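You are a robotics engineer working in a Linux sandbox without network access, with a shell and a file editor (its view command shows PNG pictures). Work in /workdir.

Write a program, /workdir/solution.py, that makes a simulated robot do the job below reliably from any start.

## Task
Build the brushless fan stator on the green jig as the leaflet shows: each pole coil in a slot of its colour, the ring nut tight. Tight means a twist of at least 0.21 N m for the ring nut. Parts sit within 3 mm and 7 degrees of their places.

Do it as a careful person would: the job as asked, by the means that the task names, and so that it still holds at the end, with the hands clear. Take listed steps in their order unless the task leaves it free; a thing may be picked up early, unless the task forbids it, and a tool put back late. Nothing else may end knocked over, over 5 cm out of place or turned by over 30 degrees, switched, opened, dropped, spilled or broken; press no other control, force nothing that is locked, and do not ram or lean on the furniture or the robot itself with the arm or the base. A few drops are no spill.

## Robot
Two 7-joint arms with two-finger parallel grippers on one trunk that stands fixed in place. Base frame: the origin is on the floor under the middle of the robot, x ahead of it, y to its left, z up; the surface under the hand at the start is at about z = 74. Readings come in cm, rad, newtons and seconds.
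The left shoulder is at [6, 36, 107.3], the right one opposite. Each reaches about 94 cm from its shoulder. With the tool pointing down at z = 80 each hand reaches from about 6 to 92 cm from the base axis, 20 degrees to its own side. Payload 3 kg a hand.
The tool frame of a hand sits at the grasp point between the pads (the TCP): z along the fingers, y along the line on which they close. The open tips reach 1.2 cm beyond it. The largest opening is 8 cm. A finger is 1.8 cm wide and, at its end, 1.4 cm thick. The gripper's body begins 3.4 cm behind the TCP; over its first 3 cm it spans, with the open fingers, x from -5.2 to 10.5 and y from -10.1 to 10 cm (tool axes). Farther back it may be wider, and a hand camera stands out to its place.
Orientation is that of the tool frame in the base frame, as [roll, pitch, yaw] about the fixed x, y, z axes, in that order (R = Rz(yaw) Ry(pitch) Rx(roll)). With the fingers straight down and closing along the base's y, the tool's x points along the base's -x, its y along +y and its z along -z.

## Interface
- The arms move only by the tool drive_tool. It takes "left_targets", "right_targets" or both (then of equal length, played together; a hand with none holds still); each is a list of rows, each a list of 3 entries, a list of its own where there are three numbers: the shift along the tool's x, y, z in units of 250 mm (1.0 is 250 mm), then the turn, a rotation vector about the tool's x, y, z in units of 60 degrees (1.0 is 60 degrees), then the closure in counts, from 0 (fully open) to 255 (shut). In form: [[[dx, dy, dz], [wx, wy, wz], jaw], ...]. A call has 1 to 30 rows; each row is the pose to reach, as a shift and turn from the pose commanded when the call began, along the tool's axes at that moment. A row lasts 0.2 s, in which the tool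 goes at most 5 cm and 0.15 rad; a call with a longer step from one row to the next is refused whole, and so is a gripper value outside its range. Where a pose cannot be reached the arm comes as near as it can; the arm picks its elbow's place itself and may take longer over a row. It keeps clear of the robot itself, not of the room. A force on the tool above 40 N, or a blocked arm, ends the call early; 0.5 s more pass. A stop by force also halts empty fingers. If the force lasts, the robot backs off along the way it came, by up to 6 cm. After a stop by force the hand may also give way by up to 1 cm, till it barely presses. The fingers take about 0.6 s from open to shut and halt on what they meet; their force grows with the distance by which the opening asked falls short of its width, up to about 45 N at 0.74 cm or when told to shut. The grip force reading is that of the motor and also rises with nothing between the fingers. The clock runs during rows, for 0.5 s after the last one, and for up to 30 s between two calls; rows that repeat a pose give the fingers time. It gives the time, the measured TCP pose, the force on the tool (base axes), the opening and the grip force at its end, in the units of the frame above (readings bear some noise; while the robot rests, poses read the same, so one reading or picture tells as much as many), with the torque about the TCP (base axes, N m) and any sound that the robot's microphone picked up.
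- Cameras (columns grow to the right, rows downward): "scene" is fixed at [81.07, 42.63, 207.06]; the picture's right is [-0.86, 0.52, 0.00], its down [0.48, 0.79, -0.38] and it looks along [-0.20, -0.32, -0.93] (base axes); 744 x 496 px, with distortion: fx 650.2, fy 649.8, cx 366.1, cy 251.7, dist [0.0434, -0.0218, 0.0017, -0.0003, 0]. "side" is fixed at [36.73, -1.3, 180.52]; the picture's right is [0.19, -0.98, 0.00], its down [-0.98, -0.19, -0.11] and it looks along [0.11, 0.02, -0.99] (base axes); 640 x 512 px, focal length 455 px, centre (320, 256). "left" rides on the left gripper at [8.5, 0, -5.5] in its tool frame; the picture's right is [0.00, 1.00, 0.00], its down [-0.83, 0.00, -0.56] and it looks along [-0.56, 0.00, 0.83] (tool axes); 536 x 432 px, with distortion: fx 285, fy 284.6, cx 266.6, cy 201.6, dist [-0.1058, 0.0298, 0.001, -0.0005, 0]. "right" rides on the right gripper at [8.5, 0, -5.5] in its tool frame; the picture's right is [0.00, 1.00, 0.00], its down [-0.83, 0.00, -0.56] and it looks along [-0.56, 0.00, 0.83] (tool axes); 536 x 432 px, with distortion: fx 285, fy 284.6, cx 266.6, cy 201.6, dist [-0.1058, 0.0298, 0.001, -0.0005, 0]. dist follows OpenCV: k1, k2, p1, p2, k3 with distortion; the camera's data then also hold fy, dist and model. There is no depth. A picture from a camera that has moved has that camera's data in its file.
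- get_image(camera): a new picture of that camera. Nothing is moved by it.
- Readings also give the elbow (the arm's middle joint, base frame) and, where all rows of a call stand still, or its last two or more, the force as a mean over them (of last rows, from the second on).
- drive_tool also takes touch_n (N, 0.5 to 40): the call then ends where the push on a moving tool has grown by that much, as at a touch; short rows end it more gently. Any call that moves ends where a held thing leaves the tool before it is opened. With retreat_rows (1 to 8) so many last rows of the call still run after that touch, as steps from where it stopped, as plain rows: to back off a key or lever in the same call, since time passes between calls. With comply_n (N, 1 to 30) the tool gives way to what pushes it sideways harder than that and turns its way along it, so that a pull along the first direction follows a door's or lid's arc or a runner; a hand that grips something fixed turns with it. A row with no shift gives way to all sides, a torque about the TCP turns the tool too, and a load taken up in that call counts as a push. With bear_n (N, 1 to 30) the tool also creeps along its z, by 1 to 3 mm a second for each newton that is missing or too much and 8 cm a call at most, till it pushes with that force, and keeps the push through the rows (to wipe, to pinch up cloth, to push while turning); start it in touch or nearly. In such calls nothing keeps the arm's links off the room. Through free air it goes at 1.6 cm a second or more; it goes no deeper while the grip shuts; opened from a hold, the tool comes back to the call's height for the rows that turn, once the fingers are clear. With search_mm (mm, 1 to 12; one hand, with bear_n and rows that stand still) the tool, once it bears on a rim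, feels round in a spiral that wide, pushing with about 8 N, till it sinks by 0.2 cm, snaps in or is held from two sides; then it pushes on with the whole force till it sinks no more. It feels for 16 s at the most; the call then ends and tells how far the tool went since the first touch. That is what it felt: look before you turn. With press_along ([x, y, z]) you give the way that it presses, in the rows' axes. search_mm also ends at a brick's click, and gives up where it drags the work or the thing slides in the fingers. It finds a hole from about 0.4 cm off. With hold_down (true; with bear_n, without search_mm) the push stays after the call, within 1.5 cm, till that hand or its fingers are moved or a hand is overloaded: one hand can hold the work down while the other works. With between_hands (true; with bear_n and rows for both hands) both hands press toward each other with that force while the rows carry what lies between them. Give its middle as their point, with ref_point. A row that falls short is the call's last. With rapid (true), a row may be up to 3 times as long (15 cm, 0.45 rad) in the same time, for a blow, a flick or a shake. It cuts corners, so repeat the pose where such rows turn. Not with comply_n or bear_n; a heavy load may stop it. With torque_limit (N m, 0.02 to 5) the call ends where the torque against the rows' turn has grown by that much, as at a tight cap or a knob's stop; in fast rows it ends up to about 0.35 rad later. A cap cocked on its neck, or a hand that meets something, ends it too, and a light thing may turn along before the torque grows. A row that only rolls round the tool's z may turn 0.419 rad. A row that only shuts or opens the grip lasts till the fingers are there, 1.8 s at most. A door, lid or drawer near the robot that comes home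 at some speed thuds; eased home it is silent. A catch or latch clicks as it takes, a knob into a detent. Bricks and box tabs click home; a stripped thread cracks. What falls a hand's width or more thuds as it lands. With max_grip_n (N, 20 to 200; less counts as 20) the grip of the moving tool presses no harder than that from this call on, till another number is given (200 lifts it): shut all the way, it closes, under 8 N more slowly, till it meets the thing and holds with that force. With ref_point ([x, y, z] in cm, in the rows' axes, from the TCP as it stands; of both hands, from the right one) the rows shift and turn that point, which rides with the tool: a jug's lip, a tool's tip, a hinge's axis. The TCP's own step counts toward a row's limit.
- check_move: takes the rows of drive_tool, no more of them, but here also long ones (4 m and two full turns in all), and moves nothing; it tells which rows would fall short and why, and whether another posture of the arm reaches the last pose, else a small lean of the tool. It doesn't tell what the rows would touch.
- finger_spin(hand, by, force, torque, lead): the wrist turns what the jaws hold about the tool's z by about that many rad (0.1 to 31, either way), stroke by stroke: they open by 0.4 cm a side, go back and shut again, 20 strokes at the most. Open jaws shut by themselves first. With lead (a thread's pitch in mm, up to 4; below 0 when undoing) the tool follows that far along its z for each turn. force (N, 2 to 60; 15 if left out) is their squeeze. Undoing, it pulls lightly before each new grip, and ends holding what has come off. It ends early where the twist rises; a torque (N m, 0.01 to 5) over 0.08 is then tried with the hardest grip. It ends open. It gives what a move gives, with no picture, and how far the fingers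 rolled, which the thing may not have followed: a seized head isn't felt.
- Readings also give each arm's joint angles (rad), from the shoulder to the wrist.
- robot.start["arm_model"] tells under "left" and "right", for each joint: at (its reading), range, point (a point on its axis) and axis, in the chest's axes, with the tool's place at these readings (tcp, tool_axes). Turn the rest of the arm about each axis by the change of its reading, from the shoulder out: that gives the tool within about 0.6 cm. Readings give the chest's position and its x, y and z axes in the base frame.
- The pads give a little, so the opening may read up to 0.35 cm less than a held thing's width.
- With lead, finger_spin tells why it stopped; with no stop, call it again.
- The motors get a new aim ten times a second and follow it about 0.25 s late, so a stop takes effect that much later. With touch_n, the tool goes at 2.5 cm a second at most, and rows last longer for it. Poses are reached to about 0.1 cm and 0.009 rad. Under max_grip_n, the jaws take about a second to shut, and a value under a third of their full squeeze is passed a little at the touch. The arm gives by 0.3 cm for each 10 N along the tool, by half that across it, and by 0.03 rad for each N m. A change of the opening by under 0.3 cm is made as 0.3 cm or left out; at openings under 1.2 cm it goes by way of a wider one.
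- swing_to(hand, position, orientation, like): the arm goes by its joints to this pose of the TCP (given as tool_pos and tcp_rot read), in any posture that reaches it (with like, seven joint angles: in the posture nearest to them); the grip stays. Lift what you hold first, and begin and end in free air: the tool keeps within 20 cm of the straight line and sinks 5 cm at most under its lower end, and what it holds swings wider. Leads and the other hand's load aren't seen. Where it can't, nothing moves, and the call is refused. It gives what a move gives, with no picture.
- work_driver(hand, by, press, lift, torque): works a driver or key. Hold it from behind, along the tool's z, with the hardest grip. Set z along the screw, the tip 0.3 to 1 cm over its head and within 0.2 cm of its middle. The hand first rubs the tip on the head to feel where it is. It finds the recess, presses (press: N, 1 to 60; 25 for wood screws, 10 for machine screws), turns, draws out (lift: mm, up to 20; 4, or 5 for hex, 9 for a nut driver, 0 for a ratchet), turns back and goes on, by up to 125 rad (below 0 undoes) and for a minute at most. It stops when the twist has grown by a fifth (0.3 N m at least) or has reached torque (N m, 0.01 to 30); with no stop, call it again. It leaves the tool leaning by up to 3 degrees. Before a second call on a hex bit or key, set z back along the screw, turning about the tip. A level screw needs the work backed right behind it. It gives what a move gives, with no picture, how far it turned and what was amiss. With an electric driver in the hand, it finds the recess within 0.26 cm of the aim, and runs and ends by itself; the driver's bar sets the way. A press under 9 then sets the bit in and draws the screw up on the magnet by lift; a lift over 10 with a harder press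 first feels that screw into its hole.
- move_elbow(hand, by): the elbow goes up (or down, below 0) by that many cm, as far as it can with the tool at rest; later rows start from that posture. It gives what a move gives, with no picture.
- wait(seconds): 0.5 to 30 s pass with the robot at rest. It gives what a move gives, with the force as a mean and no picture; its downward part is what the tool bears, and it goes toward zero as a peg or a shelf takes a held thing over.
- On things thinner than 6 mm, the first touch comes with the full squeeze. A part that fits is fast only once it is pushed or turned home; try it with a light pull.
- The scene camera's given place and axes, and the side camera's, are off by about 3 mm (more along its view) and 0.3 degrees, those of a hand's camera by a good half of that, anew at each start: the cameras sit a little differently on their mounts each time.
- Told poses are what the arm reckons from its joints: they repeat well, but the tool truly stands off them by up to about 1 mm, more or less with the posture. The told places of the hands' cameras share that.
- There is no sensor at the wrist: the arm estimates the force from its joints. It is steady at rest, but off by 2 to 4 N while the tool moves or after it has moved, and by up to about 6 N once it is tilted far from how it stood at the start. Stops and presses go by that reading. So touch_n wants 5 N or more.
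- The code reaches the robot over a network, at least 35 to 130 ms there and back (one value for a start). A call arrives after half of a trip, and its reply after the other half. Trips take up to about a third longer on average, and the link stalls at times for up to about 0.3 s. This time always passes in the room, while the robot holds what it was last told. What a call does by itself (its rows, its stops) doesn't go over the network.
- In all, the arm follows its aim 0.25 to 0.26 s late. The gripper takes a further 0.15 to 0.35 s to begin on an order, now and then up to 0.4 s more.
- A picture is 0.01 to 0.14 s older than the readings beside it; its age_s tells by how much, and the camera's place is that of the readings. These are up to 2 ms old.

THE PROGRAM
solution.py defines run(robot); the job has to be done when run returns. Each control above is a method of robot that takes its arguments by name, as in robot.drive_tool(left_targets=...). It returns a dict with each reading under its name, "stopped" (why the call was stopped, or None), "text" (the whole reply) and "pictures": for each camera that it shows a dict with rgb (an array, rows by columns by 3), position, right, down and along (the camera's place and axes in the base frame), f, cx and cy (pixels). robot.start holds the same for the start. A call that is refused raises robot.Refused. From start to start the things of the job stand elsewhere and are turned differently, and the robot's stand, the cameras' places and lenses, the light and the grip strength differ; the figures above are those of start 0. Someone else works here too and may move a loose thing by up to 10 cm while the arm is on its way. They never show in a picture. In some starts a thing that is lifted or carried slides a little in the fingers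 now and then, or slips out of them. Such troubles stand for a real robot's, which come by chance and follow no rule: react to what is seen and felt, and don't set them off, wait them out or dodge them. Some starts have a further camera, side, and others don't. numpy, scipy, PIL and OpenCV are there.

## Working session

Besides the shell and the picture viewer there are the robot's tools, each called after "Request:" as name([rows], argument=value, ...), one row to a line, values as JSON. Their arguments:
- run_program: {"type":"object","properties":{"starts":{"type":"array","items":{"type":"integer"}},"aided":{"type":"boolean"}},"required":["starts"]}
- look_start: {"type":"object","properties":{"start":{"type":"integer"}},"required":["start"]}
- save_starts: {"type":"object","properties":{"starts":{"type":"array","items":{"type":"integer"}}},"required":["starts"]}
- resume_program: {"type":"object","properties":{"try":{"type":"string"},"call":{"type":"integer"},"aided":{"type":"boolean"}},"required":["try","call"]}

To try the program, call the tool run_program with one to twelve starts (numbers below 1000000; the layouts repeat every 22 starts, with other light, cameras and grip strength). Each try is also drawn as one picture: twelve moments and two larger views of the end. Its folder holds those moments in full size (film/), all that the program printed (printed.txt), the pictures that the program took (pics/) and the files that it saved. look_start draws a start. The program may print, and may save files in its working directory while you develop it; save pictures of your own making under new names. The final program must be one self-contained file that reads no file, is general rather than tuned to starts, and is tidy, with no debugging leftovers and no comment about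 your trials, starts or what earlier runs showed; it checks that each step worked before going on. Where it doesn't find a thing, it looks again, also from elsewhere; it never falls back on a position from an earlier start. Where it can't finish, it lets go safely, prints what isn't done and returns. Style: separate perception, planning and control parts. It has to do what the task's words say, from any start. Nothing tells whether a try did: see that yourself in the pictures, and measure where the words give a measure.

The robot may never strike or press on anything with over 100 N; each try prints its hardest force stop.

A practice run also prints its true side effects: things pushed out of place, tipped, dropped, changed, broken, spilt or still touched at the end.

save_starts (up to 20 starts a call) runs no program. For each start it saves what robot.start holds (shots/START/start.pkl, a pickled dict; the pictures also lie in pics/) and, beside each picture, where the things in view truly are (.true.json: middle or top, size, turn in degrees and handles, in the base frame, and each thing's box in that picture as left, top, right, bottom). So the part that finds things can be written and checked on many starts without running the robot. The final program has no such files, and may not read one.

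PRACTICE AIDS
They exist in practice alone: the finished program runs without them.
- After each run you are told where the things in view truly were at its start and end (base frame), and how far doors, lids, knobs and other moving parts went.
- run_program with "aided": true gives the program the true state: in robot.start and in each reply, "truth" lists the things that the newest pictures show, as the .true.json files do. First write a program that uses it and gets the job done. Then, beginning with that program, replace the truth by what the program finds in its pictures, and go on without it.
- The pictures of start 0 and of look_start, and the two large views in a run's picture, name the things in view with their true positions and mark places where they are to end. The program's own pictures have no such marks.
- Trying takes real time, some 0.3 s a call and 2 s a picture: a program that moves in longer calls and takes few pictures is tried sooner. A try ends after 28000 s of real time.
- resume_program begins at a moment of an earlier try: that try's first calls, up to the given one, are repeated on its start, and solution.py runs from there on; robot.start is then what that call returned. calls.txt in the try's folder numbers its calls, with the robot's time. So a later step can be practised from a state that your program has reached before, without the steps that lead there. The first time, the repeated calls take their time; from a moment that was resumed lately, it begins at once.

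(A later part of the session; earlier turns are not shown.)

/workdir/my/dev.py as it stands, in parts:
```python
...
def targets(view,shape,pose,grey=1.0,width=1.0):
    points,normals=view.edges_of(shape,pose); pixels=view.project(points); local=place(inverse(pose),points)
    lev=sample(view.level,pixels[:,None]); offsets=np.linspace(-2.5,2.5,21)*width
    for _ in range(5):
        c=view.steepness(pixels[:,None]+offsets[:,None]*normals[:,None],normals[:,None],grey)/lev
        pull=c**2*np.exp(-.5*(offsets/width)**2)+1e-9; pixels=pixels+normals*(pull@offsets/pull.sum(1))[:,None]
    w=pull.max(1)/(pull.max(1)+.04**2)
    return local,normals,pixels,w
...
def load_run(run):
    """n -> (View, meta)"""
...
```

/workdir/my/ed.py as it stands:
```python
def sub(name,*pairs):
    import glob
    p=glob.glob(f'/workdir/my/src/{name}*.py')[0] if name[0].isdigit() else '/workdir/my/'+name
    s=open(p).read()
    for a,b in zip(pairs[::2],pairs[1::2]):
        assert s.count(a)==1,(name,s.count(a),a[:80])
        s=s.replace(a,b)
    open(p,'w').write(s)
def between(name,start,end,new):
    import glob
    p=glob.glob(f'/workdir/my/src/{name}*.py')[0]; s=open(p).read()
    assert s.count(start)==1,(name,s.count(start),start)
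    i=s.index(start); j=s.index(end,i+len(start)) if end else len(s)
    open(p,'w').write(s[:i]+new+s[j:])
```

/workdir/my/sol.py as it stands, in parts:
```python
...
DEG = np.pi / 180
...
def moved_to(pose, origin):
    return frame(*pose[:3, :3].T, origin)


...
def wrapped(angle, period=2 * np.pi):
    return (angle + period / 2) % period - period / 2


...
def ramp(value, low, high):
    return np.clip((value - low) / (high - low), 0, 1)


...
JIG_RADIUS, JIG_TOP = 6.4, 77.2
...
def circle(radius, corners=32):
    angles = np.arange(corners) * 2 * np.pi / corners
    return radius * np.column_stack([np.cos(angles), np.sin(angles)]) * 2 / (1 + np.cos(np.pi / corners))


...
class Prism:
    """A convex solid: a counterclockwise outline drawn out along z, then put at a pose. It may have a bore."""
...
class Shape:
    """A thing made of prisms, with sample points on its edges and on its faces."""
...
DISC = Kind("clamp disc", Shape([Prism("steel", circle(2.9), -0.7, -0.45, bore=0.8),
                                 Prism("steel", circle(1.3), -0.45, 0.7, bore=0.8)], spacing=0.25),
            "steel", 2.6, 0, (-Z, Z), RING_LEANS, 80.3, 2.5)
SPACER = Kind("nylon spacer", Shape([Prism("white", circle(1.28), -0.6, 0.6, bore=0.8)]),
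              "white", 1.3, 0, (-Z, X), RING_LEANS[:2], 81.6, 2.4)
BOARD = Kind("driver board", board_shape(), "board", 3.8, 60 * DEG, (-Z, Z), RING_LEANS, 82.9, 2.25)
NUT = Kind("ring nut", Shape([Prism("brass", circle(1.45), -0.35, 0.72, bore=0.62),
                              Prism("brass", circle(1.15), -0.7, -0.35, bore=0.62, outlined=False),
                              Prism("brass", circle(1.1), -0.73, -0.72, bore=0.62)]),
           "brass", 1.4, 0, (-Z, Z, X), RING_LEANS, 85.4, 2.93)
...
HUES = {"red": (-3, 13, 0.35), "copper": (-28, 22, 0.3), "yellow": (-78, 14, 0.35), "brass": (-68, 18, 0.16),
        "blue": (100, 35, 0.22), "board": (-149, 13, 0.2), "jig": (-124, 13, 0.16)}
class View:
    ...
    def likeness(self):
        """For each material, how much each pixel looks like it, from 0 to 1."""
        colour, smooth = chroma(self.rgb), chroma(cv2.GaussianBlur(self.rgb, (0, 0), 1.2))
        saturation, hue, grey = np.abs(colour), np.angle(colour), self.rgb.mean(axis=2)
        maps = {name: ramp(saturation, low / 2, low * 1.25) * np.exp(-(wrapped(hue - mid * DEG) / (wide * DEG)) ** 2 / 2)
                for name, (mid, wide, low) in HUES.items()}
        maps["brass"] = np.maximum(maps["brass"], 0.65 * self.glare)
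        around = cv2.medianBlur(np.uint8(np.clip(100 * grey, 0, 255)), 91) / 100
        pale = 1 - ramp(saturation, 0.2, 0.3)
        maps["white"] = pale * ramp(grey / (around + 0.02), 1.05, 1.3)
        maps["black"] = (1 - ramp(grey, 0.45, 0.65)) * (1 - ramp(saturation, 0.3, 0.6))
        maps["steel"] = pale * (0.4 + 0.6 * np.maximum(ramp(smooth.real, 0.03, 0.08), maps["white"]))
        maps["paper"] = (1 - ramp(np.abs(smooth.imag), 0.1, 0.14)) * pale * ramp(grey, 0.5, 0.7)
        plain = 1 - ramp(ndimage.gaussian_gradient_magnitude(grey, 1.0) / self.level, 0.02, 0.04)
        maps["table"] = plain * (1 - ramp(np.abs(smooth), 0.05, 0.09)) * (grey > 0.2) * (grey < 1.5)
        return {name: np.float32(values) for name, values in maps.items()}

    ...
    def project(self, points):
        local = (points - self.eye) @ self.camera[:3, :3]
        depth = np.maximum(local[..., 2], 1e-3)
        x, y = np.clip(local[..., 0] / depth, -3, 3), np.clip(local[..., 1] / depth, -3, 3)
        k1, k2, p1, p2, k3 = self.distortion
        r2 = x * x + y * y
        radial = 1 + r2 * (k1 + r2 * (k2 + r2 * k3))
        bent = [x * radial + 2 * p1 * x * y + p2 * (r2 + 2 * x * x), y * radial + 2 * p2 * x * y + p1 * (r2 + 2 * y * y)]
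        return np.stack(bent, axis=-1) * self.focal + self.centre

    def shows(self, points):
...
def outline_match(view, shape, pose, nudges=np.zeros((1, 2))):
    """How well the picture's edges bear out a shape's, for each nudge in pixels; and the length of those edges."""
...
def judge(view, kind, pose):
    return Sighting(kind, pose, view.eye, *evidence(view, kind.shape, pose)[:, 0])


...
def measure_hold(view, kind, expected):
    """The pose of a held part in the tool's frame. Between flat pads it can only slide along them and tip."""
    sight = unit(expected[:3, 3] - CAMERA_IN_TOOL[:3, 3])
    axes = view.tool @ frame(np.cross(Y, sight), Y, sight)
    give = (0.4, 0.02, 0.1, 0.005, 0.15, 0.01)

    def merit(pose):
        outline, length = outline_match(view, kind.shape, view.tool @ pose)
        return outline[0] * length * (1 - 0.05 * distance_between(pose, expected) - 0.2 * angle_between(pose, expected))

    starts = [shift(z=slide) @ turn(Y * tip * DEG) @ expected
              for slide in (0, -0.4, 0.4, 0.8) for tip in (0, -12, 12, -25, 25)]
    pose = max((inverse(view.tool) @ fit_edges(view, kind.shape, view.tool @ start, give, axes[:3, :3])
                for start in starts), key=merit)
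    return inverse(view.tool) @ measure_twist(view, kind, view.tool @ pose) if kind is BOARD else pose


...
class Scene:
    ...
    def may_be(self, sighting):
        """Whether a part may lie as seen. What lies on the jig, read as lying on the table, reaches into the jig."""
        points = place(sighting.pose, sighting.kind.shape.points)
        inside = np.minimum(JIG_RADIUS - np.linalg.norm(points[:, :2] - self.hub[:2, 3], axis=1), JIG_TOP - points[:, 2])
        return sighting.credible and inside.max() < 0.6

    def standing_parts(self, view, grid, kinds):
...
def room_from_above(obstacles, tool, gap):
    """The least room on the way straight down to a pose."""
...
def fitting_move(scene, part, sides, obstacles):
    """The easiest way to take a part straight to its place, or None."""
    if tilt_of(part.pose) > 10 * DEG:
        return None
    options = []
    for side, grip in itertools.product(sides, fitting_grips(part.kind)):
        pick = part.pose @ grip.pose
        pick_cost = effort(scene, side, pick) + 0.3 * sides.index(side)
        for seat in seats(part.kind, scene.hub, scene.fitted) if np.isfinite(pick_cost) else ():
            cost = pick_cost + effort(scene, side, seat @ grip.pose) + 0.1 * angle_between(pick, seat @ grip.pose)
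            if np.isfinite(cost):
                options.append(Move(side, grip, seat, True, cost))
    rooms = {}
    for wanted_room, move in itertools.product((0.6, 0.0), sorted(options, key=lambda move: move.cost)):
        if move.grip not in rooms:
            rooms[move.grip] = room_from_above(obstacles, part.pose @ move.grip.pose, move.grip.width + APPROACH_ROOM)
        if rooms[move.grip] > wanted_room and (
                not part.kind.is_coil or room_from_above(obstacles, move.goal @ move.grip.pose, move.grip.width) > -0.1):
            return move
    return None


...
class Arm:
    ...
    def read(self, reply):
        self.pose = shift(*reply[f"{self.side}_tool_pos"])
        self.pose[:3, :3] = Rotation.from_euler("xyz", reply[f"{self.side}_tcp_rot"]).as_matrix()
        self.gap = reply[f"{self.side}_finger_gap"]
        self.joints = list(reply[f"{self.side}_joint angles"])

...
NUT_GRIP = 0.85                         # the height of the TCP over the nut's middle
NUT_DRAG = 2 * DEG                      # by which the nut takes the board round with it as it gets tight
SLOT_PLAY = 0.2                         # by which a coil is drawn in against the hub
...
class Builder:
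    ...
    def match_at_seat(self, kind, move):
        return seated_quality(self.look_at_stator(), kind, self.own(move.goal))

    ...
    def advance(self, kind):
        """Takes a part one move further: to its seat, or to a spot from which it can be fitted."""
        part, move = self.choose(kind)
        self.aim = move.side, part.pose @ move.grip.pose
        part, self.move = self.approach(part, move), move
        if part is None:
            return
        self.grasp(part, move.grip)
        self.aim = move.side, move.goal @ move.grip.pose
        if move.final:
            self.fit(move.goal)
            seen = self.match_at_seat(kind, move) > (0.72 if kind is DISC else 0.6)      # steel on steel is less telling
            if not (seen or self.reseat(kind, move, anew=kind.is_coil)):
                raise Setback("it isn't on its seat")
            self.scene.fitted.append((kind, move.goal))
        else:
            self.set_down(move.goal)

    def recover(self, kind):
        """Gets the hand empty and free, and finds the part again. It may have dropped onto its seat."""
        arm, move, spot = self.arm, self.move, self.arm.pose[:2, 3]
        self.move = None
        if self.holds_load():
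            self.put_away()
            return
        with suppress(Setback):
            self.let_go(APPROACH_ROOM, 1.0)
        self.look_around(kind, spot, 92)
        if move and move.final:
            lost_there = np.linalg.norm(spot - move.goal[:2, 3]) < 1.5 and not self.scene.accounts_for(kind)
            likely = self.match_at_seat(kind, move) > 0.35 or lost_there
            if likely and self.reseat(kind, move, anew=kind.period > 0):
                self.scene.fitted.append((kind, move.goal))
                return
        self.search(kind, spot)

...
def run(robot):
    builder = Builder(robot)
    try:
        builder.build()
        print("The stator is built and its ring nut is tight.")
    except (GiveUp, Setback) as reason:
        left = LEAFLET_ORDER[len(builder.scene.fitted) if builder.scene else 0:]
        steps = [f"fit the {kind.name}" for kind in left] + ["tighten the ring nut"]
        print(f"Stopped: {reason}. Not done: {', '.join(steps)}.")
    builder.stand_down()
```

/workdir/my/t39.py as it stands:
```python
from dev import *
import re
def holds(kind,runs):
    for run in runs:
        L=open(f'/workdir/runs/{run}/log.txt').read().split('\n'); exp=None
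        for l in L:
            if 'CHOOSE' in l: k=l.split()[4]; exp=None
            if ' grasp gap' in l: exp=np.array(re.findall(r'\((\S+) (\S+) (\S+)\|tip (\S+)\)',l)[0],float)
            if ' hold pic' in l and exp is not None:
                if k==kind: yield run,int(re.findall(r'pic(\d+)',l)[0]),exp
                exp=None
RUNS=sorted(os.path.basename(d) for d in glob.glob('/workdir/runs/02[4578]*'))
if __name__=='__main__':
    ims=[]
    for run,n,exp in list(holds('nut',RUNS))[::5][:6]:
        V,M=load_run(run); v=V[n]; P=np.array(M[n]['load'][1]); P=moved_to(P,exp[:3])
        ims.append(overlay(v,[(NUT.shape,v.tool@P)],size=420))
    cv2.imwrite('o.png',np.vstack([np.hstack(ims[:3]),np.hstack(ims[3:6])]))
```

View /workdir/my/o.png

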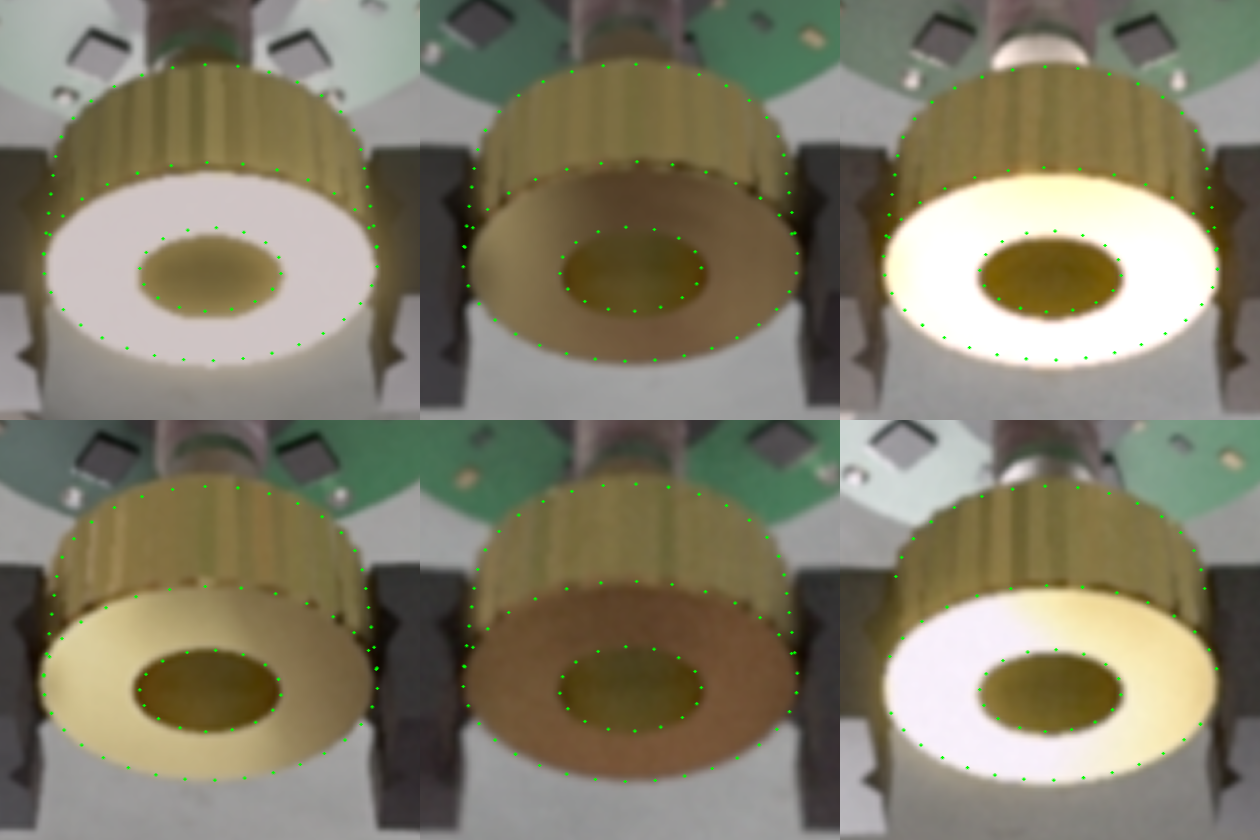

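```bash
cd /workdir/my; cat > t40.py <<'E'
from t39 import *
np.set_printoptions(precision=2,suppress=True,linewidth=150)
D=[]
for run,n,exp in holds('nut',RUNS):
    V,M=load_run(run); P=np.array(M[n]['load'][1]); D.append((V[n],moved_to(P,exp[:3])))
def nut(rk,lo,hi,rt,top,bore):
    return replace(NUT,shape=Shape([Prism("brass", circle(rk), lo, hi, bore=bore)]+([Prism("brass", circle(rt), hi, top, bore=bore)] if top>hi else [])+[
        Prism("brass", circle(1.15), -0.7, lo, bore=bore, outlined=False),Prism("brass", circle(1.1), -0.73, -0.72, bore=bore)]))
for a in [(1.45,-.35,.72,1,0,.62),(1.47,-.42,.77,1,0,.62),(1.48,-.45,.77,1,0,.62),(1.47,-.45,.8,1,0,.62),(1.5,-.42,.75,1,0,.63),(1.5,-.4,.7,1.43,.78,.62),(1.47,-.5,.77,1,0,.62)]:
    K=nut(*a); R=[]
    for v,P in D:
        H=measure_hold(v,K,P); R.append([*(H[:3,3]-P[:3,3]),np.degrees(np.arctan2(H[0,2],-H[2,2])),outline_match(v,K.shape,v.tool@H)[0][0],judge(v,K,v.tool@H).quality])
    R=np.array(R); print(a,np.median(R,axis=0),R.std(axis=0))
E
python3 t40.py
```

```text
(1.45, -0.35, 0.72, 1, 0, 0.62) [ 0.16  0.   -0.15 -1.16  0.59  0.79] [0.05 0.01 0.04 0.71 0.03 0.06]
(1.47, -0.42, 0.77, 1, 0, 0.62) [-0.07  0.    0.06 -0.47  0.6   0.8 ] [0.09 0.01 0.06 0.78 0.03 0.07]
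(1.48, -0.45, 0.77, 1, 0, 0.62) [-0.18  0.    0.12 -0.11  0.6   0.79] [0.07 0.01 0.04 0.56 0.03 0.07]
(1.47, -0.45, 0.8, 1, 0, 0.62) [-0.19  0.    0.15  0.16  0.59  0.8 ] [0.07 0.01 0.05 0.66 0.03 0.07]
(1.5, -0.42, 0.75, 1, 0, 0.63) [-0.19  0.    0.12 -0.54  0.6   0.76] [0.06 0.01 0.05 0.9  0.03 0.08]
(1.5, -0.4, 0.7, 1.43, 0.78, 0.62) [-0.14  0.    0.08  0.38  0.56  0.79] [0.08 0.01 0.05 0.93 0.03 0.05]
(1.47, -0.5, 0.77, 1, 0, 0.62) [-0.23  0.    0.14  0.37  0.59  0.8 ] [0.07 0.01 0.03 0.5  0.03 0.07]
```

```bash
cd /workdir/my; cat > t41.py <<'E'
from t39 import *
import inspect
np.set_printoptions(precision=2,suppress=True,linewidth=170)
def data(k):
    D=[]
    for run,n,exp in holds(k,RUNS):
        V,M=load_run(run); P=np.array(M[n]['load'][1]); D.append((V[n],moved_to(P,exp[:3])))
    return D
def nut(rk,lo,hi,bore):
    return replace(NUT,shape=Shape([Prism("brass", circle(rk), lo, hi, bore=bore),
        Prism("brass", circle(1.15), -0.7, lo, bore=bore, outlined=False),Prism("brass", circle(1.1), -0.73, -0.72, bore=bore)]))
src=inspect.getsource(measure_hold)
def variant(g):
    ns=dict(vars(sol)); exec(src.replace('(0.4, 0.02, 0.1,','(0.4, 0.02, %g,'%g),ns); return ns['measure_hold']
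def ev(name,K,D,g):
    f=variant(g); R=[]
    for v,P in D:
        H=f(v,K,P); R.append([*(H[:3,3]-P[:3,3]),np.degrees(np.arctan2(H[0,2],-H[2,2]))])
    R=np.array(R); print(name,g,np.median(R,axis=0),R.std(axis=0),'x',np.sort(R[:,0])[[0,1,2,-3,-2,-1]],'z',np.sort(R[:,2])[[0,1,2,-3,-2,-1]])
D=data('nut')
for a in [(1.46,-.4,.76,.62),(1.46,-.42,.77,.62)]:
    for g in (.1,.04): ev(a,nut(*a),D,g)
for k,K in (('spacer',SPACER),('disc',DISC)):
    D=data(k)
    for g in (.1,.04): ev(k,K,D,g)
E
python3 t41.py
```

```text
(1.46, -0.4, 0.76, 0.62) 0.1 [-0.03  0.    0.02 -0.36] [0.08 0.01 0.05 0.79] x [-0.17 -0.16 -0.16  0.07  0.11  0.13] z [-0.12 -0.05 -0.04  0.1   0.1   0.1 ]
(1.46, -0.4, 0.76, 0.62) 0.04 [-0.02  0.    0.01 -0.36] [0.09 0.01 0.05 0.78] x [-0.16 -0.16 -0.16  0.12  0.17  0.18] z [-0.12 -0.07 -0.05  0.09  0.09  0.1 ]
(1.46, -0.42, 0.77, 0.62) 0.1 [-0.08  0.    0.05 -0.2 ] [0.07 0.01 0.04 0.48] x [-0.2  -0.19 -0.17  0.    0.01  0.05] z [-0.02 -0.01 -0.    0.12  0.12  0.15]
(1.46, -0.42, 0.77, 0.62) 0.04 [-0.04  0.    0.04 -0.32] [0.07 0.01 0.04 0.47] x [-0.18 -0.16 -0.16  0.02  0.03  0.04] z [-0.04 -0.02 -0.01  0.1   0.12  0.15]
spacer 0.1 [-0.02  0.   -0.02  1.07] [0.1  0.01 0.18 1.7 ] x [-0.17 -0.16 -0.16  0.11  0.12  0.28] z [-0.24 -0.17 -0.16  0.2   0.21  0.82]
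spacer 0.04 [-0.    0.   -0.01  1.03] [0.11 0.01 0.18 1.63] x [-0.17 -0.16 -0.16  0.13  0.19  0.26] z [-0.26 -0.17 -0.15  0.19  0.21  0.84]
disc 0.1 [-0.07  0.01  0.05  0.57] [0.06 0.01 0.04 0.49] x [-0.17 -0.14 -0.13  0.04  0.05  0.06] z [-0.07 -0.02 -0.    0.09  0.11  0.15]
disc 0.04 [-0.06  0.01  0.04  0.49] [0.07 0.01 0.05 0.55] x [-0.16 -0.15 -0.14  0.04  0.04  0.04] z [-0.05 -0.03 -0.01  0.11  0.12  0.19]
```

```bash
cd /workdir/my; python3 - <<'E'
from ed import *
sub('20','''circle(1.45), -0.35, 0.72, bore=0.62),
                              Prism("brass", circle(1.15), -0.7, -0.35,''','''circle(1.46), -0.41, 0.76, bore=0.62),
                              Prism("brass", circle(1.15), -0.7, -0.41,''')
sub('80','NUT_DRAG = 2 * DEG ','NUT_DRAG = 3 * DEG ',
'''            seen = self.match_at_seat(kind, move) > (0.72 if kind is DISC else 0.6)      # steel on steel is less telling
''','''            seen = self.match_at_seat(kind, move) > (0.72 if kind is DISC else 0.6)     # the hub is steel as well
''',
'''    except (GiveUp, Setback) as reason:
''','''    except Exception as reason:     # whatever stopped the work, the hand has to let go safely
''')
sub('30','''        maps = {name: ramp(saturation, low / 2, low * 1.25) * np.exp(-(wrapped(hue - mid * DEG) / (wide * DEG)) ** 2 / 2)
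                for name, (mid, wide, low) in HUES.items()}
''','''        maps = {}
        for name, (middle, width, least) in HUES.items():
            off_hue = wrapped(hue - middle * DEG) / (width * DEG)
            maps[name] = ramp(saturation, least / 2, least * 1.25) * np.exp(-0.5 * off_hue ** 2)
''','''        bent = [x * radial + 2 * p1 * x * y + p2 * (r2 + 2 * x * x), y * radial + 2 * p2 * x * y + p1 * (r2 + 2 * y * y)]
''','''        bent = [x * radial + 2 * p1 * x * y + p2 * (r2 + 2 * x * x),
                y * radial + 2 * p2 * x * y + p1 * (r2 + 2 * y * y)]
''')
sub('60','''        if rooms[move.grip] > wanted_room and (
                not part.kind.is_coil or room_from_above(obstacles, move.goal @ move.grip.pose, move.grip.width) > -0.1):
            return move
''','''        if rooms[move.grip] <= wanted_room:
            continue
        if not part.kind.is_coil or room_from_above(obstacles, move.goal @ move.grip.pose, move.grip.width) > -0.1:
            return move
''')
sub('40','''        inside = np.minimum(JIG_RADIUS - np.linalg.norm(points[:, :2] - self.hub[:2, 3], axis=1), JIG_TOP - points[:, 2])
        return sighting.credible and inside.max() < 0.6
''','''        from_axis = np.linalg.norm(points[:, :2] - self.hub[:2, 3], axis=1)
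        return sighting.credible and np.minimum(JIG_RADIUS - from_axis, JIG_TOP - points[:, 2]).max() < 0.6
''')
E
cat > build.py <<'E'
import glob,sys
src='\n\n\n'.join(open(f).read().strip('\n') for f in sorted(glob.glob('/workdir/my/src/[0-9]*.py')))+'\n'
open('/workdir/my/sol.py','w').write(src)
if len(sys.argv)>1:
    for tail in sys.argv[2:]: src+='\n\n'+open(tail).read()
    open('/workdir/solution.py','w').write(src)
E
python3 build.py run; awk 'length>120' sol.py; python3 -m pyflakes sol.py; python3 -m pycodestyle --max-line-length=120 sol.py | head; python3 - <<'E'
import ast,re,collections
s=open('/workdir/my/sol.py').read(); t=ast.parse(s)
names=set()
for n in ast.walk(t):
    if isinstance(n,(ast.FunctionDef,ast.ClassDef)): names.add(n.name)
for n in t.body:
    if isinstance(n,ast.Assign):
        for x in ast.walk(n.targets[0]):
            if isinstance(x,ast.Name): names.add(x.id)
    if isinstance(n,(ast.Import,ast.ImportFrom)): names|={a.asname or a.name for a in n.names}
for n in ast.walk(t):
    if isinstance(n,ast.Attribute) and isinstance(n.ctx,ast.Store): names.add(n.attr)
print([n for n in names if len(re.findall(r'\b'+n+r'\b',s))<2])
for f in ast.walk(t):
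    if isinstance(f,ast.FunctionDef):
        loads={x.id for x in ast.walk(f) if isinstance(x,ast.Name) and isinstance(x.ctx,ast.Load)}
        st={x.id for x in ast.walk(f) if isinstance(x,ast.Name) and isinstance(x.ctx,ast.Store)}|{a.arg for a in f.args.args}
        u=st-loads-{'_','self'}
        if u: print(f.name,u)
E
wc sol.py
```

```text
[]
recover {'arm'}
 1886 11029 91332 sol.py
python3.13: No module named pyflakes
python3.13: No module named pycodestyle
```

```bash
cd /workdir/my; python3 - <<'E'
from ed import *
sub('80','''        arm, move, spot = self.arm, self.move, self.arm.pose[:2, 3]
''','''        move, spot = self.move, self.arm.pose[:2, 3]
''')
E
python3 build.py run; cmp sol.py ../solution.py && python3 -c "import ast;ast.parse(open('/workdir/solution.py').read())"; rm -rf src_v5; cp -r src src_v5
```

```text
(no output)
```

Request:
run_program(starts=[51,52,53,54,55,56,57,58,59,60,62,63])

```text
start 51: the program ran to its end; ended at 677 s after 264 calls; force stops 0; side effects: none; picture: runs/029_start51/film.png
truly, at the start (base frame, cm): red pole coil middle [53.9, -1.1, 75.5], turned 150.0 degrees; yellow pole coil middle [82.3, 0.7, 75.5], turned 1.0 degrees; blue pole coil middle [66.2, -5.0, 75.5], turned 169.0 degrees; red pole coil middle [74.3, 14.9, 75.5], turned -31.0 degrees; yellow pole coil middle [58.5, -11.8, 75.5], turned -107.0 degrees; blue pole coil middle [85.0, -27.1, 75.5], turned 28.0 degrees; clamp disc middle [55.9, -21.6, 74.7], turned 33.0 degrees; nylon spacer middle [82.4, -35.1, 74.6], turned 158.0 degrees; driver board middle [51.8, -43.2, 74.7], turned 99.0 degrees; ring nut middle [70.4, -33.3, 74.7], turned -177.0 degrees; spares box lid flap middle [54.7, 16.9, 74.1], turned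 to 0.0 degrees (shut 90.0, open 0.0); spares box lid middle [54.7, 26.5, 74.1], turned to 0.0 degrees (shut 90.0, open 0.0); spares box left lid wing middle [65.3, 26.2, 74.1], turned to 0.0 degrees (shut 90.0, open 0.0); spares box right lid wing middle [44.2, 26.2, 74.1], turned to 0.0 degrees (shut 90.0, open 0.0); spares box back wall middle [54.7, 36.6, 74.1], turned to -0.0 degrees (shut 90.0, open 0.0); spares box left back ear middle [66.3, 36.6, 74.1], turned to 0.0 degrees (shut 90.0, open 0.0)
truly, at the end (base frame, cm): red pole coil middle [75.7, -12.9, 78.9], turned 89.0 degrees; yellow pole coil middle [79.2, -19.1, 78.9], turned -30.0 degrees; blue pole coil middle [79.2, -15.0, 78.9], turned 31.0 degrees; red pole coil middle [75.7, -21.1, 78.9], turned -89.0 degrees; yellow pole coil middle [72.2, -14.9, 78.9], turned 147.0 degrees; blue pole coil middle [72.2, -19.0, 78.9], turned -151.0 degrees; clamp disc middle [75.7, -17.1, 80.3], turned 34.0 degrees; nylon spacer middle [75.7, -17.0, 81.6], turned 155.0 degrees; driver board middle [75.7, -17.0, 82.9], turned 93.0 degrees; ring nut middle [75.7, -17.0, 84.3], turned 174.0 degrees; leaflet middle [86.6, 49.0, 87.3], turned -90.0 degrees; top cover middle [71.9, -62.5, 76.0], turned -90.0 degrees; spares box left side middle [66.3, 47.2, 74.1], turned to 0.0 degrees (shut 90.0, open 0.0); spares box left front ear middle [66.3, 57.9, 74.1], turned to -0.0 degrees (shut 90.0, open 0.0); spares box middle [54.7, 47.2, 74.1], turned 180.0 degrees; spares box front wall middle [54.7, 57.7, 74.1], turned to -0.0 degrees (shut 90.0, open 0.0)
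truly, parts that move: spares box lid flap turns from 90 (shut) to 0 (open) degrees: 0 at the start, 0 to 0 on the way, 0 at the end; spares box lid turns from 90 (shut) to 0 (open) degrees: 0 at the start, 0 to 0 on the way, 0 at the end; spares box left lid wing turns from 90 (shut) to 0 (open) degrees: 0 at the start, 0 to 0 on the way, 0 at the end; spares box right lid wing turns from 90 (shut) to 0 (open) degrees: 0 at the start, 0 to 0 on the way, 0 at the end; spares box back wall turns from 90 (shut) to 0 (open) degrees: -0 at the start, -0 to -0 on the way, -0 at the end; spares box left back ear turns from 90 (shut) to 0 (open) degrees: 0 at the start, 0 to 0 on the way, 0 at the end; spares box right back ear turns from 90 (shut) to 0 (open) degrees: 0 at the start, 0 to 0 on the way, 0 at the end; spares box left side turns from 90 (shut) to 0 (open) degrees: 0 at the start, 0 to 0 on the way, 0 at the end
The stator is built and its ring nut is tight.

start 52: the program ran to its end; ended at 604 s after 228 calls; force stops 0; side effects: none; picture: runs/029_start52/film.png
truly, at the start (base frame, cm): red pole coil middle [66.3, 35.7, 75.5], turned 3.0 degrees; yellow pole coil middle [46.2, 18.9, 75.5], turned -40.0 degrees; blue pole coil middle [79.4, 20.6, 75.5], turned -61.0 degrees; red pole coil middle [57.4, 26.7, 75.5], turned 141.0 degrees; yellow pole coil middle [60.7, 19.1, 75.5], turned 128.0 degrees; blue pole coil middle [53.3, 10.3, 75.5], turned -168.0 degrees; clamp disc middle [50.1, -3.7, 74.7], turned 8.0 degrees; nylon spacer middle [56.6, -8.6, 74.6], turned 2.0 degrees; driver board middle [72.7, -14.8, 74.7], turned 7.0 degrees; ring nut middle [62.2, -15.6, 74.7], turned -70.0 degrees; spares box lid flap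 middle [44.7, 36.9, 74.1], turned to 0.0 degrees (shut 90.0, open 0.0); stator hub middle [65.7, 3.0, 80.0], turned -90.0 degrees; spares box lid middle [44.7, 46.5, 74.1], turned to 0.0 degrees (shut 90.0, open 0.0); spares box left lid wing middle [55.3, 46.2, 74.1], turned to 0.0 degrees (shut 90.0, open 0.0); spares box right lid wing middle [34.2, 46.2, 74.1], turned to 0.0 degrees (shut 90.0, open 0.0); spares box back wall middle [44.7, 56.6, 74.1], turned to -0.0 degrees (shut 90.0, open 0.0)
truly, at the end (base frame, cm): red pole coil middle [65.7, -1.1, 78.9], turned -89.0 degrees; yellow pole coil middle [69.2, 0.9, 78.9], turned -30.0 degrees; blue pole coil middle [69.2, 5.0, 78.9], turned 31.0 degrees; red pole coil middle [65.7, 7.1, 78.9], turned 90.0 degrees; yellow pole coil middle [62.2, 5.1, 78.9], turned 150.0 degrees; blue pole coil middle [62.2, 1.0, 78.9], turned -150.0 degrees; clamp disc middle [65.7, 3.0, 80.3], turned 10.0 degrees; nylon spacer middle [65.7, 3.0, 81.6], turned 0.0 degrees; driver board middle [65.7, 3.0, 82.9], turned 32.0 degrees; ring nut middle [65.7, 3.0, 84.3], turned -87.0 degrees; wound fan stator middle [76.7, -50.5, 82.5], turned -90.0 degrees; leaflet middle [76.6, 69.0, 87.3], turned -90.0 degrees; top cover middle [61.9, -42.5, 76.0], turned -90.0 degrees; bottom cover middle [64.1, -63.0, 77.1], turned -90.0 degrees; wooden stator ring middle [76.7, -50.5, 75.0], turned -90.0 degrees; spares box left back ear middle [56.3, 56.6, 74.1], turned to 0.0 degrees (shut 90.0, open 0.0)
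truly, parts that move: spares box lid flap turns from 90 (shut) to 0 (open) degrees: 0 at the start, 0 to 0 on the way, 0 at the end; spares box lid turns from 90 (shut) to 0 (open) degrees: 0 at the start, 0 to 0 on the way, 0 at the end; spares box left lid wing turns from 90 (shut) to 0 (open) degrees: 0 at the start, 0 to 0 on the way, 0 at the end; spares box right lid wing turns from 90 (shut) to 0 (open) degrees: 0 at the start, 0 to 0 on the way, 0 at the end; spares box back wall turns from 90 (shut) to 0 (open) degrees: -0 at the start, -0 to -0 on the way, -0 at the end; spares box left back ear turns from 90 (shut) to 0 (open) degrees: 0 at the start, 0 to 0 on the way, 0 at the end; spares box left side turns from 90 (shut) to 0 (open) degrees: 0 at the start, 0 to 0 on the way, 0 at the end
The stator is built and its ring nut is tight.

start 53: the program ran to its end; ended at 643 s after 247 calls; force stops 0; side effects: none; picture: runs/029_start53/film.png
truly, at the start (base frame, cm): red pole coil middle [72.3, 8.7, 75.5], turned 71.0 degrees; yellow pole coil middle [68.7, 20.0, 75.5], turned 111.0 degrees; blue pole coil middle [80.5, 3.0, 75.5], turned 71.0 degrees; red pole coil middle [78.2, -16.9, 75.5], turned 45.0 degrees; yellow pole coil middle [76.1, -4.8, 75.5], turned -141.0 degrees; blue pole coil middle [47.6, -7.4, 75.5], turned -66.0 degrees; clamp disc middle [59.2, 9.6, 74.7], turned 157.0 degrees; nylon spacer middle [61.7, -41.1, 74.6], turned -16.0 degrees; driver board middle [70.1, -33.2, 74.7], turned 105.0 degrees; ring nut middle [58.2, -21.0, 74.7], turned -16.0 degrees; spares box lid flap middle [44.7, 21.9, 74.1], turned to 0.0 degrees (shut 90.0, open 0.0); spares box left lid wing middle [55.2,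 31.2, 74.1], turned to 0.0 degrees (shut 90.0, open 0.0); stator hub middle [65.7, -12.0, 80.0], turned -90.0 degrees; spares box lid middle [44.7, 31.5, 74.1], turned to 0.0 degrees (shut 90.0, open 0.0); spares box right lid wing middle [34.2, 31.2, 74.1], turned to 0.0 degrees (shut 90.0, open 0.0); spares box left back ear middle [56.2, 41.6, 74.1], turned to 0.0 degrees (shut 90.0, open 0.0)
truly, at the end (base frame, cm): red pole coil middle [65.7, -16.1, 78.9], turned -89.0 degrees; yellow pole coil middle [62.2, -9.9, 78.9], turned 150.0 degrees; blue pole coil middle [69.2, -10.0, 78.9], turned 31.0 degrees; red pole coil middle [65.7, -7.9, 78.9], turned 91.0 degrees; yellow pole coil middle [69.2, -14.1, 78.9], turned -31.0 degrees; blue pole coil middle [62.2, -14.0, 78.9], turned -150.0 degrees; clamp disc middle [65.7, -12.0, 80.3], turned 153.0 degrees; nylon spacer middle [65.7, -12.0, 81.6], turned -26.0 degrees; driver board middle [65.7, -12.0, 82.9], turned 94.0 degrees; ring nut middle [65.7, -12.0, 84.3], turned -65.0 degrees; leaflet middle [76.6, 54.0, 87.3], turned -90.0 degrees; top cover middle [61.9, -57.5, 76.0], turned -90.0 degrees; rotor ring middle [76.7, -49.5, 74.8], turned -90.0 degrees; wound fan stator middle [76.7, -65.5, 82.5], turned -90.0 degrees; spares box left side middle [56.3, 52.2, 74.1], turned to 0.0 degrees (shut 90.0, open 0.0); spares box left back ear middle [56.2, 41.6, 74.1], turned to 0.0 degrees (shut 90.0, open 0.0)
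truly, parts that move: spares box lid flap turns from 90 (shut) to 0 (open) degrees: 0 at the start, 0 to 0 on the way, 0 at the end; spares box left lid wing turns from 90 (shut) to 0 (open) degrees: 0 at the start, 0 to 0 on the way, 0 at the end; spares box lid turns from 90 (shut) to 0 (open) degrees: 0 at the start, 0 to 0 on the way, 0 at the end; spares box right lid wing turns from 90 (shut) to 0 (open) degrees: 0 at the start, 0 to 0 on the way, 0 at the end; spares box left back ear turns from 90 (shut) to 0 (open) degrees: 0 at the start, 0 to 0 on the way, 0 at the end; spares box left side turns from 90 (shut) to 0 (open) degrees: 0 at the start, 0 to 0 on the way, 0 at the end; spares box left front ear turns from 90 (shut) to 0 (open) degrees: -0 at the start, -0 to -0 on the way, -0 at the end; spares box back wall turns from 90 (shut) to 0 (open) degrees: -0 at the start, -0 to -0 on the way, -0 at the end
The stator is built and its ring nut is tight.

start 54: the program ran to its end; ended at 716 s after 271 calls; force stops 0; side effects: none; picture: runs/029_start54/film.png
truly, at the start (base frame, cm): red pole coil middle [74.2, 19.0, 75.5], turned 172.0 degrees; yellow pole coil middle [68.7, -14.5, 75.5], turned 92.0 degrees; blue pole coil middle [78.9, 12.1, 75.5], turned 15.0 degrees; red pole coil middle [85.5, -11.7, 75.5], turned 162.0 degrees; yellow pole coil middle [71.0, 11.5, 75.5], turned 100.0 degrees; blue pole coil middle [73.6, 26.1, 75.5], turned -170.0 degrees; clamp disc middle [76.3, -22.8, 74.7], turned 44.0 degrees; nylon spacer middle [54.3, -25.2, 74.6], turned -78.0 degrees; driver board middle [56.0, -8.3, 74.7], turned 82.0 degrees; ring nut middle [67.1, -28.1, 74.7], turned -97.0 degrees; spares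 box lid flap middle [54.7, 31.9, 74.1], turned to 0.0 degrees (shut 90.0, open 0.0); spares box lid middle [54.7, 41.5, 74.1], turned to 0.0 degrees (shut 90.0, open 0.0); spares box right lid wing middle [44.2, 41.2, 74.1], turned to 0.0 degrees (shut 90.0, open 0.0); stator hub middle [75.7, -2.0, 80.0], turned -90.0 degrees; spares box left lid wing middle [65.3, 41.2, 74.1], turned to 0.0 degrees (shut 90.0, open 0.0); top cover middle [71.9, -47.5, 76.0], turned -90.0 degrees
truly, at the end (base frame, cm): red pole coil middle [75.7, -6.1, 78.9], turned -89.0 degrees; yellow pole coil middle [72.2, 0.1, 78.9], turned 151.0 degrees; blue pole coil middle [79.2, 0.0, 78.9], turned 31.0 degrees; red pole coil middle [75.7, 2.1, 78.9], turned 92.0 degrees; yellow pole coil middle [79.2, -4.1, 78.9], turned -30.0 degrees; blue pole coil middle [72.2, -4.0, 78.9], turned -149.0 degrees; clamp disc middle [75.7, -2.1, 80.3], turned 48.0 degrees; nylon spacer middle [75.7, -2.0, 81.6], turned -81.0 degrees; driver board middle [75.7, -2.0, 82.9], turned 91.0 degrees; ring nut middle [75.7, -2.0, 84.3], turned -115.0 degrees; top cover middle [71.9, -47.5, 76.0], turned -90.0 degrees; spares box left back ear middle [66.3, 51.6, 74.1], turned to 0.0 degrees (shut 90.0, open 0.0); leaflet middle [86.6, 64.0, 87.3], turned -90.0 degrees; spares box left side middle [66.3, 62.2, 74.1], turned to 0.0 degrees (shut 90.0, open 0.0); spares box left lid wing middle [65.3, 41.2, 74.1], turned to 0.0 degrees (shut 90.0, open 0.0); spares box back wall middle [54.7, 51.6, 74.1], turned to -0.0 degrees (shut 90.0, open 0.0)
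truly, parts that move: spares box lid flap turns from 90 (shut) to 0 (open) degrees: 0 at the start, 0 to 0 on the way, 0 at the end; spares box lid turns from 90 (shut) to 0 (open) degrees: 0 at the start, 0 to 0 on the way, 0 at the end; spares box right lid wing turns from 90 (shut) to 0 (open) degrees: 0 at the start, 0 to 0 on the way, 0 at the end; spares box left lid wing turns from 90 (shut) to 0 (open) degrees: 0 at the start, 0 to 0 on the way, 0 at the end; spares box back wall turns from 90 (shut) to 0 (open) degrees: -0 at the start, -0 to -0 on the way, -0 at the end; spares box right back ear turns from 90 (shut) to 0 (open) degrees: 0 at the start, 0 to 0 on the way, 0 at the end; spares box left back ear turns from 90 (shut) to 0 (open) degrees: 0 at the start, 0 to 0 on the way, 0 at the end; spares box left side turns from 90 (shut) to 0 (open) degrees: 0 at the start, 0 to 0 on the way, 0 at the end
Setback with the yellow coil: stopped in row 4 (right hand): the held thing left the tool; the commanded pose is now the measured one
Setback with the yellow coil: stopped in row 8 (right hand): the held thing left the tool; the commanded pose is now the measured one
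The stator is built and its ring nut is tight.

start 55: the program ran to its end; ended at 729 s after 279 calls; force stops 0; side effects: none; picture: runs/029_start55/film.png
truly, at the start (base frame, cm): red pole coil middle [43.3, -6.2, 75.5], turned 55.0 degrees; yellow pole coil middle [71.1, 1.0, 75.5], turned 150.0 degrees; blue pole coil middle [61.1, -11.8, 75.5], turned -129.0 degrees; red pole coil middle [78.2, 11.3, 75.5], turned -44.0 degrees; yellow pole coil middle [65.3, 15.1, 75.5], turned -150.0 degrees; blue pole coil middle [79.3, -8.5, 75.5], turned -170.0 degrees; clamp disc middle [69.0, -37.7, 74.7], turned 167.0 degrees; nylon spacer middle [77.5, -33.2, 74.6], turned -10.0 degrees; driver board middle [58.5, -27.3, 74.7], turned 75.0 degrees; ring nut middle [70.3, -26.8, 74.7], turned -104.0 degrees; spares box lid flap middle [49.7, 16.9, 74.1], turned to 0.0 degrees (shut 90.0, open 0.0); spares box right lid wing middle [39.2, 26.2, 74.1], turned to 0.0 degrees (shut 90.0, open 0.0); spares box lid middle [49.7, 26.5, 74.1], turned to 0.0 degrees (shut 90.0, open 0.0); stator hub middle [70.7, -17.0, 80.0], turned -90.0 degrees
truly, at the end (base frame, cm): red pole coil middle [70.7, -12.9, 78.9], turned 91.0 degrees; yellow pole coil middle [74.2, -19.1, 78.9], turned -30.0 degrees; blue pole coil middle [67.2, -19.0, 78.9], turned -149.0 degrees; red pole coil middle [70.7, -21.1, 78.9], turned -88.0 degrees; yellow pole coil middle [67.3, -14.9, 78.9], turned 148.0 degrees; blue pole coil middle [74.2, -15.0, 78.9], turned 30.0 degrees; clamp disc middle [70.7, -17.0, 80.3], turned 162.0 degrees; nylon spacer middle [70.7, -17.0, 81.6], turned -14.0 degrees; driver board middle [70.7, -17.0, 82.9], turned 91.0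 degrees; ring nut middle [70.7, -17.0, 84.3], turned 172.0 degrees; leaflet middle [81.6, 49.0, 87.3], turned -90.0 degrees; top cover middle [66.9, -62.5, 76.0], turned -90.0 degrees; spares box left side middle [61.3, 47.2, 74.1], turned to 0.0 degrees (shut 90.0, open 0.0); spares box left front ear middle [61.3, 57.9, 74.1], turned to -0.0 degrees (shut 90.0, open 0.0); rotor ring middle [81.7, -54.5, 74.8], turned -90.0 degrees; spares box left back ear middle [61.2, 36.6, 74.1], turned to 0.0 degrees (shut 90.0, open 0.0)
truly, parts that move: spares box lid flap turns from 90 (shut) to 0 (open) degrees: 0 at the start, 0 to 0 on the way, 0 at the end; spares box right lid wing turns from 90 (shut) to 0 (open) degrees: 0 at the start, 0 to 0 on the way, 0 at the end; spares box lid turns from 90 (shut) to 0 (open) degrees: 0 at the start, 0 to 0 on the way, 0 at the end; spares box right back ear turns from 90 (shut) to 0 (open) degrees: 0 at the start, 0 to 0 on the way, 0 at the end; spares box left lid wing turns from 90 (shut) to 0 (open) degrees: 0 at the start, 0 to 0 on the way, 0 at the end; spares box left back ear turns from 90 (shut) to 0 (open) degrees: 0 at the start, 0 to 0 on the way, 0 at the end; spares box left side turns from 90 (shut) to 0 (open) degrees: 0 at the start, 0 to 0 on the way, 0 at the end; spares box left front ear turns from 90 (shut) to 0 (open) degrees: -0 at the start, -0 to -0 on the way, -0 at the end
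Setback with the red coil: the fingers didn't get hold of it
Setback with the clamp disc: stopped in row 4 (right hand): the held thing left the tool; the commanded pose is now the measured one
The stator is built and its ring nut is tight.

start 56: the program ran to its end; ended at 908 s after 331 calls; force stops 0; side effects: none; picture: runs/029_start56/film.png
truly, at the start (base frame, cm): red pole coil middle [77.3, -4.5, 75.5], turned 57.0 degrees; yellow pole coil middle [59.2, -26.5, 75.5], turned 1.0 degrees; blue pole coil middle [68.5, 18.4, 75.5], turned -117.0 degrees; red pole coil middle [66.6, -28.3, 75.5], turned -175.0 degrees; yellow pole coil middle [39.2, -4.3, 75.5], turned -169.0 degrees; blue pole coil middle [48.2, 3.6, 75.5], turned 15.0 degrees; clamp disc middle [50.2, -10.5, 74.7], turned 132.0 degrees; nylon spacer middle [56.7, -19.2, 74.6], turned 30.0 degrees; driver board middle [75.9, -23.6, 74.7], turned 168.0 degrees; ring nut middle [78.1, -14.1, 74.7], turned 80.0 degrees; spares box lid flap middle [44.7, 21.9, 74.1], turned to 0.0 degrees (shut 90.0, open 0.0); spares box left lid wing middle [55.3, 31.2, 74.1], turned to 0.0 degrees (shut 90.0, open 0.0); spares box lid middle [44.7, 31.5, 74.1], turned to 0.0 degrees (shut 90.0, open 0.0); stator hub middle [65.7, -12.0, 80.0], turned -90.0 degrees; spares box left back ear middle [56.3, 41.6, 74.1], turned to 0.0 degrees (shut 90.0, open 0.0); spares box right lid wing middle [34.2, 31.2, 74.1], turned to 0.0 degrees (shut 90.0, open 0.0)
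truly, at the end (base frame, cm): red pole coil middle [65.6, -16.1, 78.9], turned -90.0 degrees; yellow pole coil middle [69.2, -14.1, 78.9], turned -30.0 degrees; blue pole coil middle [62.2, -14.0, 78.9], turned -150.0 degrees; red pole coil middle [65.7, -7.9, 78.9], turned 91.0 degrees; yellow pole coil middle [62.2, -10.0, 78.9], turned 149.0 degrees; blue pole coil middle [69.2, -10.0, 78.9], turned 31.0 degrees; clamp disc middle [65.7, -12.0, 80.3], turned 103.0 degrees; nylon spacer middle [65.7, -12.0, 81.6], turned 96.0 degrees; driver board middle [65.7, -12.0, 82.9], turned -146.0 degrees; ring nut middle [65.7, -12.0, 84.3], turned 88.0 degrees; leaflet middle [76.6, 54.0, 87.3], turned -90.0 degrees; top cover middle [61.9, -57.5, 76.0], turned -90.0 degrees; rotor ring middle [76.7, -49.5, 74.8], turned -90.0 degrees; wound fan stator middle [76.7, -65.5, 82.5], turned -90.0 degrees; spares box left side middle [56.3, 52.2, 74.1], turned to 0.0 degrees (shut 90.0, open 0.0); spares box left back ear middle [56.3, 41.6, 74.1], turned to 0.0 degrees (shut 90.0, open 0.0)
truly, parts that move: spares box lid flap turns from 90 (shut) to 0 (open) degrees: 0 at the start, 0 to 0 on the way, 0 at the end; spares box left lid wing turns from 90 (shut) to 0 (open) degrees: 0 at the start, 0 to 0 on the way, 0 at the end; spares box lid turns from 90 (shut) to 0 (open) degrees: 0 at the start, 0 to 0 on the way, 0 at the end; spares box left back ear turns from 90 (shut) to 0 (open) degrees: 0 at the start, 0 to 0 on the way, 0 at the end; spares box right lid wing turns from 90 (shut) to 0 (open) degrees: 0 at the start, 0 to 0 on the way, 0 at the end; spares box left side turns from 90 (shut) to 0 (open) degrees: 0 at the start, 0 to 0 on the way, 0 at the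 end; spares box left front ear turns from 90 (shut) to 0 (open) degrees: -0 at the start, -0 to -0 on the way, -0 at the end
Setback with the blue coil: stopped in row 4 (right hand): the held thing left the tool; the commanded pose is now the measured one
Setback with the blue coil: stopped in row 5 (left hand): the held thing left the tool; the commanded pose is now the measured one
Setback with the driver board: stopped in row 7 (right hand): the held thing left the tool; the commanded pose is now the measured one
The stator is built and its ring nut is tight.

start 57: the program ran to its end; ended at 642 s after 245 calls; force stops 0; side effects: none; picture: runs/029_start57/film.png
truly, at the start (base frame, cm): red pole coil middle [68.4, -2.1, 75.5], turned -53.0 degrees; yellow pole coil middle [47.2, 5.2, 75.5], turned 26.0 degrees; blue pole coil middle [70.2, -28.3, 75.5], turned -59.0 degrees; red pole coil middle [45.5, -8.2, 75.5], turned -101.0 degrees; yellow pole coil middle [52.7, -16.4, 75.5], turned 124.0 degrees; blue pole coil middle [42.5, -23.1, 75.5], turned 22.0 degrees; clamp disc middle [61.3, -32.3, 74.7], turned -12.0 degrees; nylon spacer middle [55.4, -51.9, 74.6], turned -108.0 degrees; driver board middle [76.4, -40.6, 74.7], turned 139.0 degrees; ring nut middle [79.0, -24.4, 74.7], turned -173.0 degrees; stator hub middle [65.7, -17.0, 80.0], turned -90.0 degrees; top cover middle [61.9, -62.5, 76.0], turned -90.0 degrees; rotor ring middle [76.7, -54.5, 74.8], turned -90.0 degrees; spares box left lid wing middle [55.2, 26.2, 74.1], turned to 0.0 degrees (shut 90.0, open 0.0); spares box lid flap middle [44.7, 16.9, 74.1], turned to 0.0 degrees (shut 90.0, open 0.0)
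truly, at the end (base frame, cm): red pole coil middle [65.7, -12.9, 78.9], turned 91.0 degrees; yellow pole coil middle [69.2, -19.1, 78.9], turned -30.0 degrees; blue pole coil middle [69.2, -15.0, 78.9], turned 31.0 degrees; red pole coil middle [65.6, -21.1, 78.9], turned -91.0 degrees; yellow pole coil middle [62.2, -14.9, 78.9], turned 150.0 degrees; blue pole coil middle [62.2, -19.0, 78.9], turned -150.0 degrees; clamp disc middle [65.7, -17.0, 80.3], turned -14.0 degrees; nylon spacer middle [65.7, -17.1, 81.6], turned -88.0 degrees; driver board middle [65.7, -17.1, 82.9], turned 152.0 degrees; ring nut middle [65.7, -17.0, 84.3], turned -162.0 degrees; leaflet middle [76.6, 49.0, 87.3], turned -90.0 degrees; top cover middle [61.9, -62.5, 76.0], turned -90.0 degrees; rotor ring middle [76.7, -54.5, 74.8], turned -90.0 degrees; spares box left side middle [56.3, 47.2, 74.1], turned to 0.0 degrees (shut 90.0, open 0.0); spares box left front ear middle [56.3, 57.9, 74.1], turned to -0.0 degrees (shut 90.0, open 0.0); wound fan stator middle [76.7, -70.5, 82.5], turned -90.0 degrees
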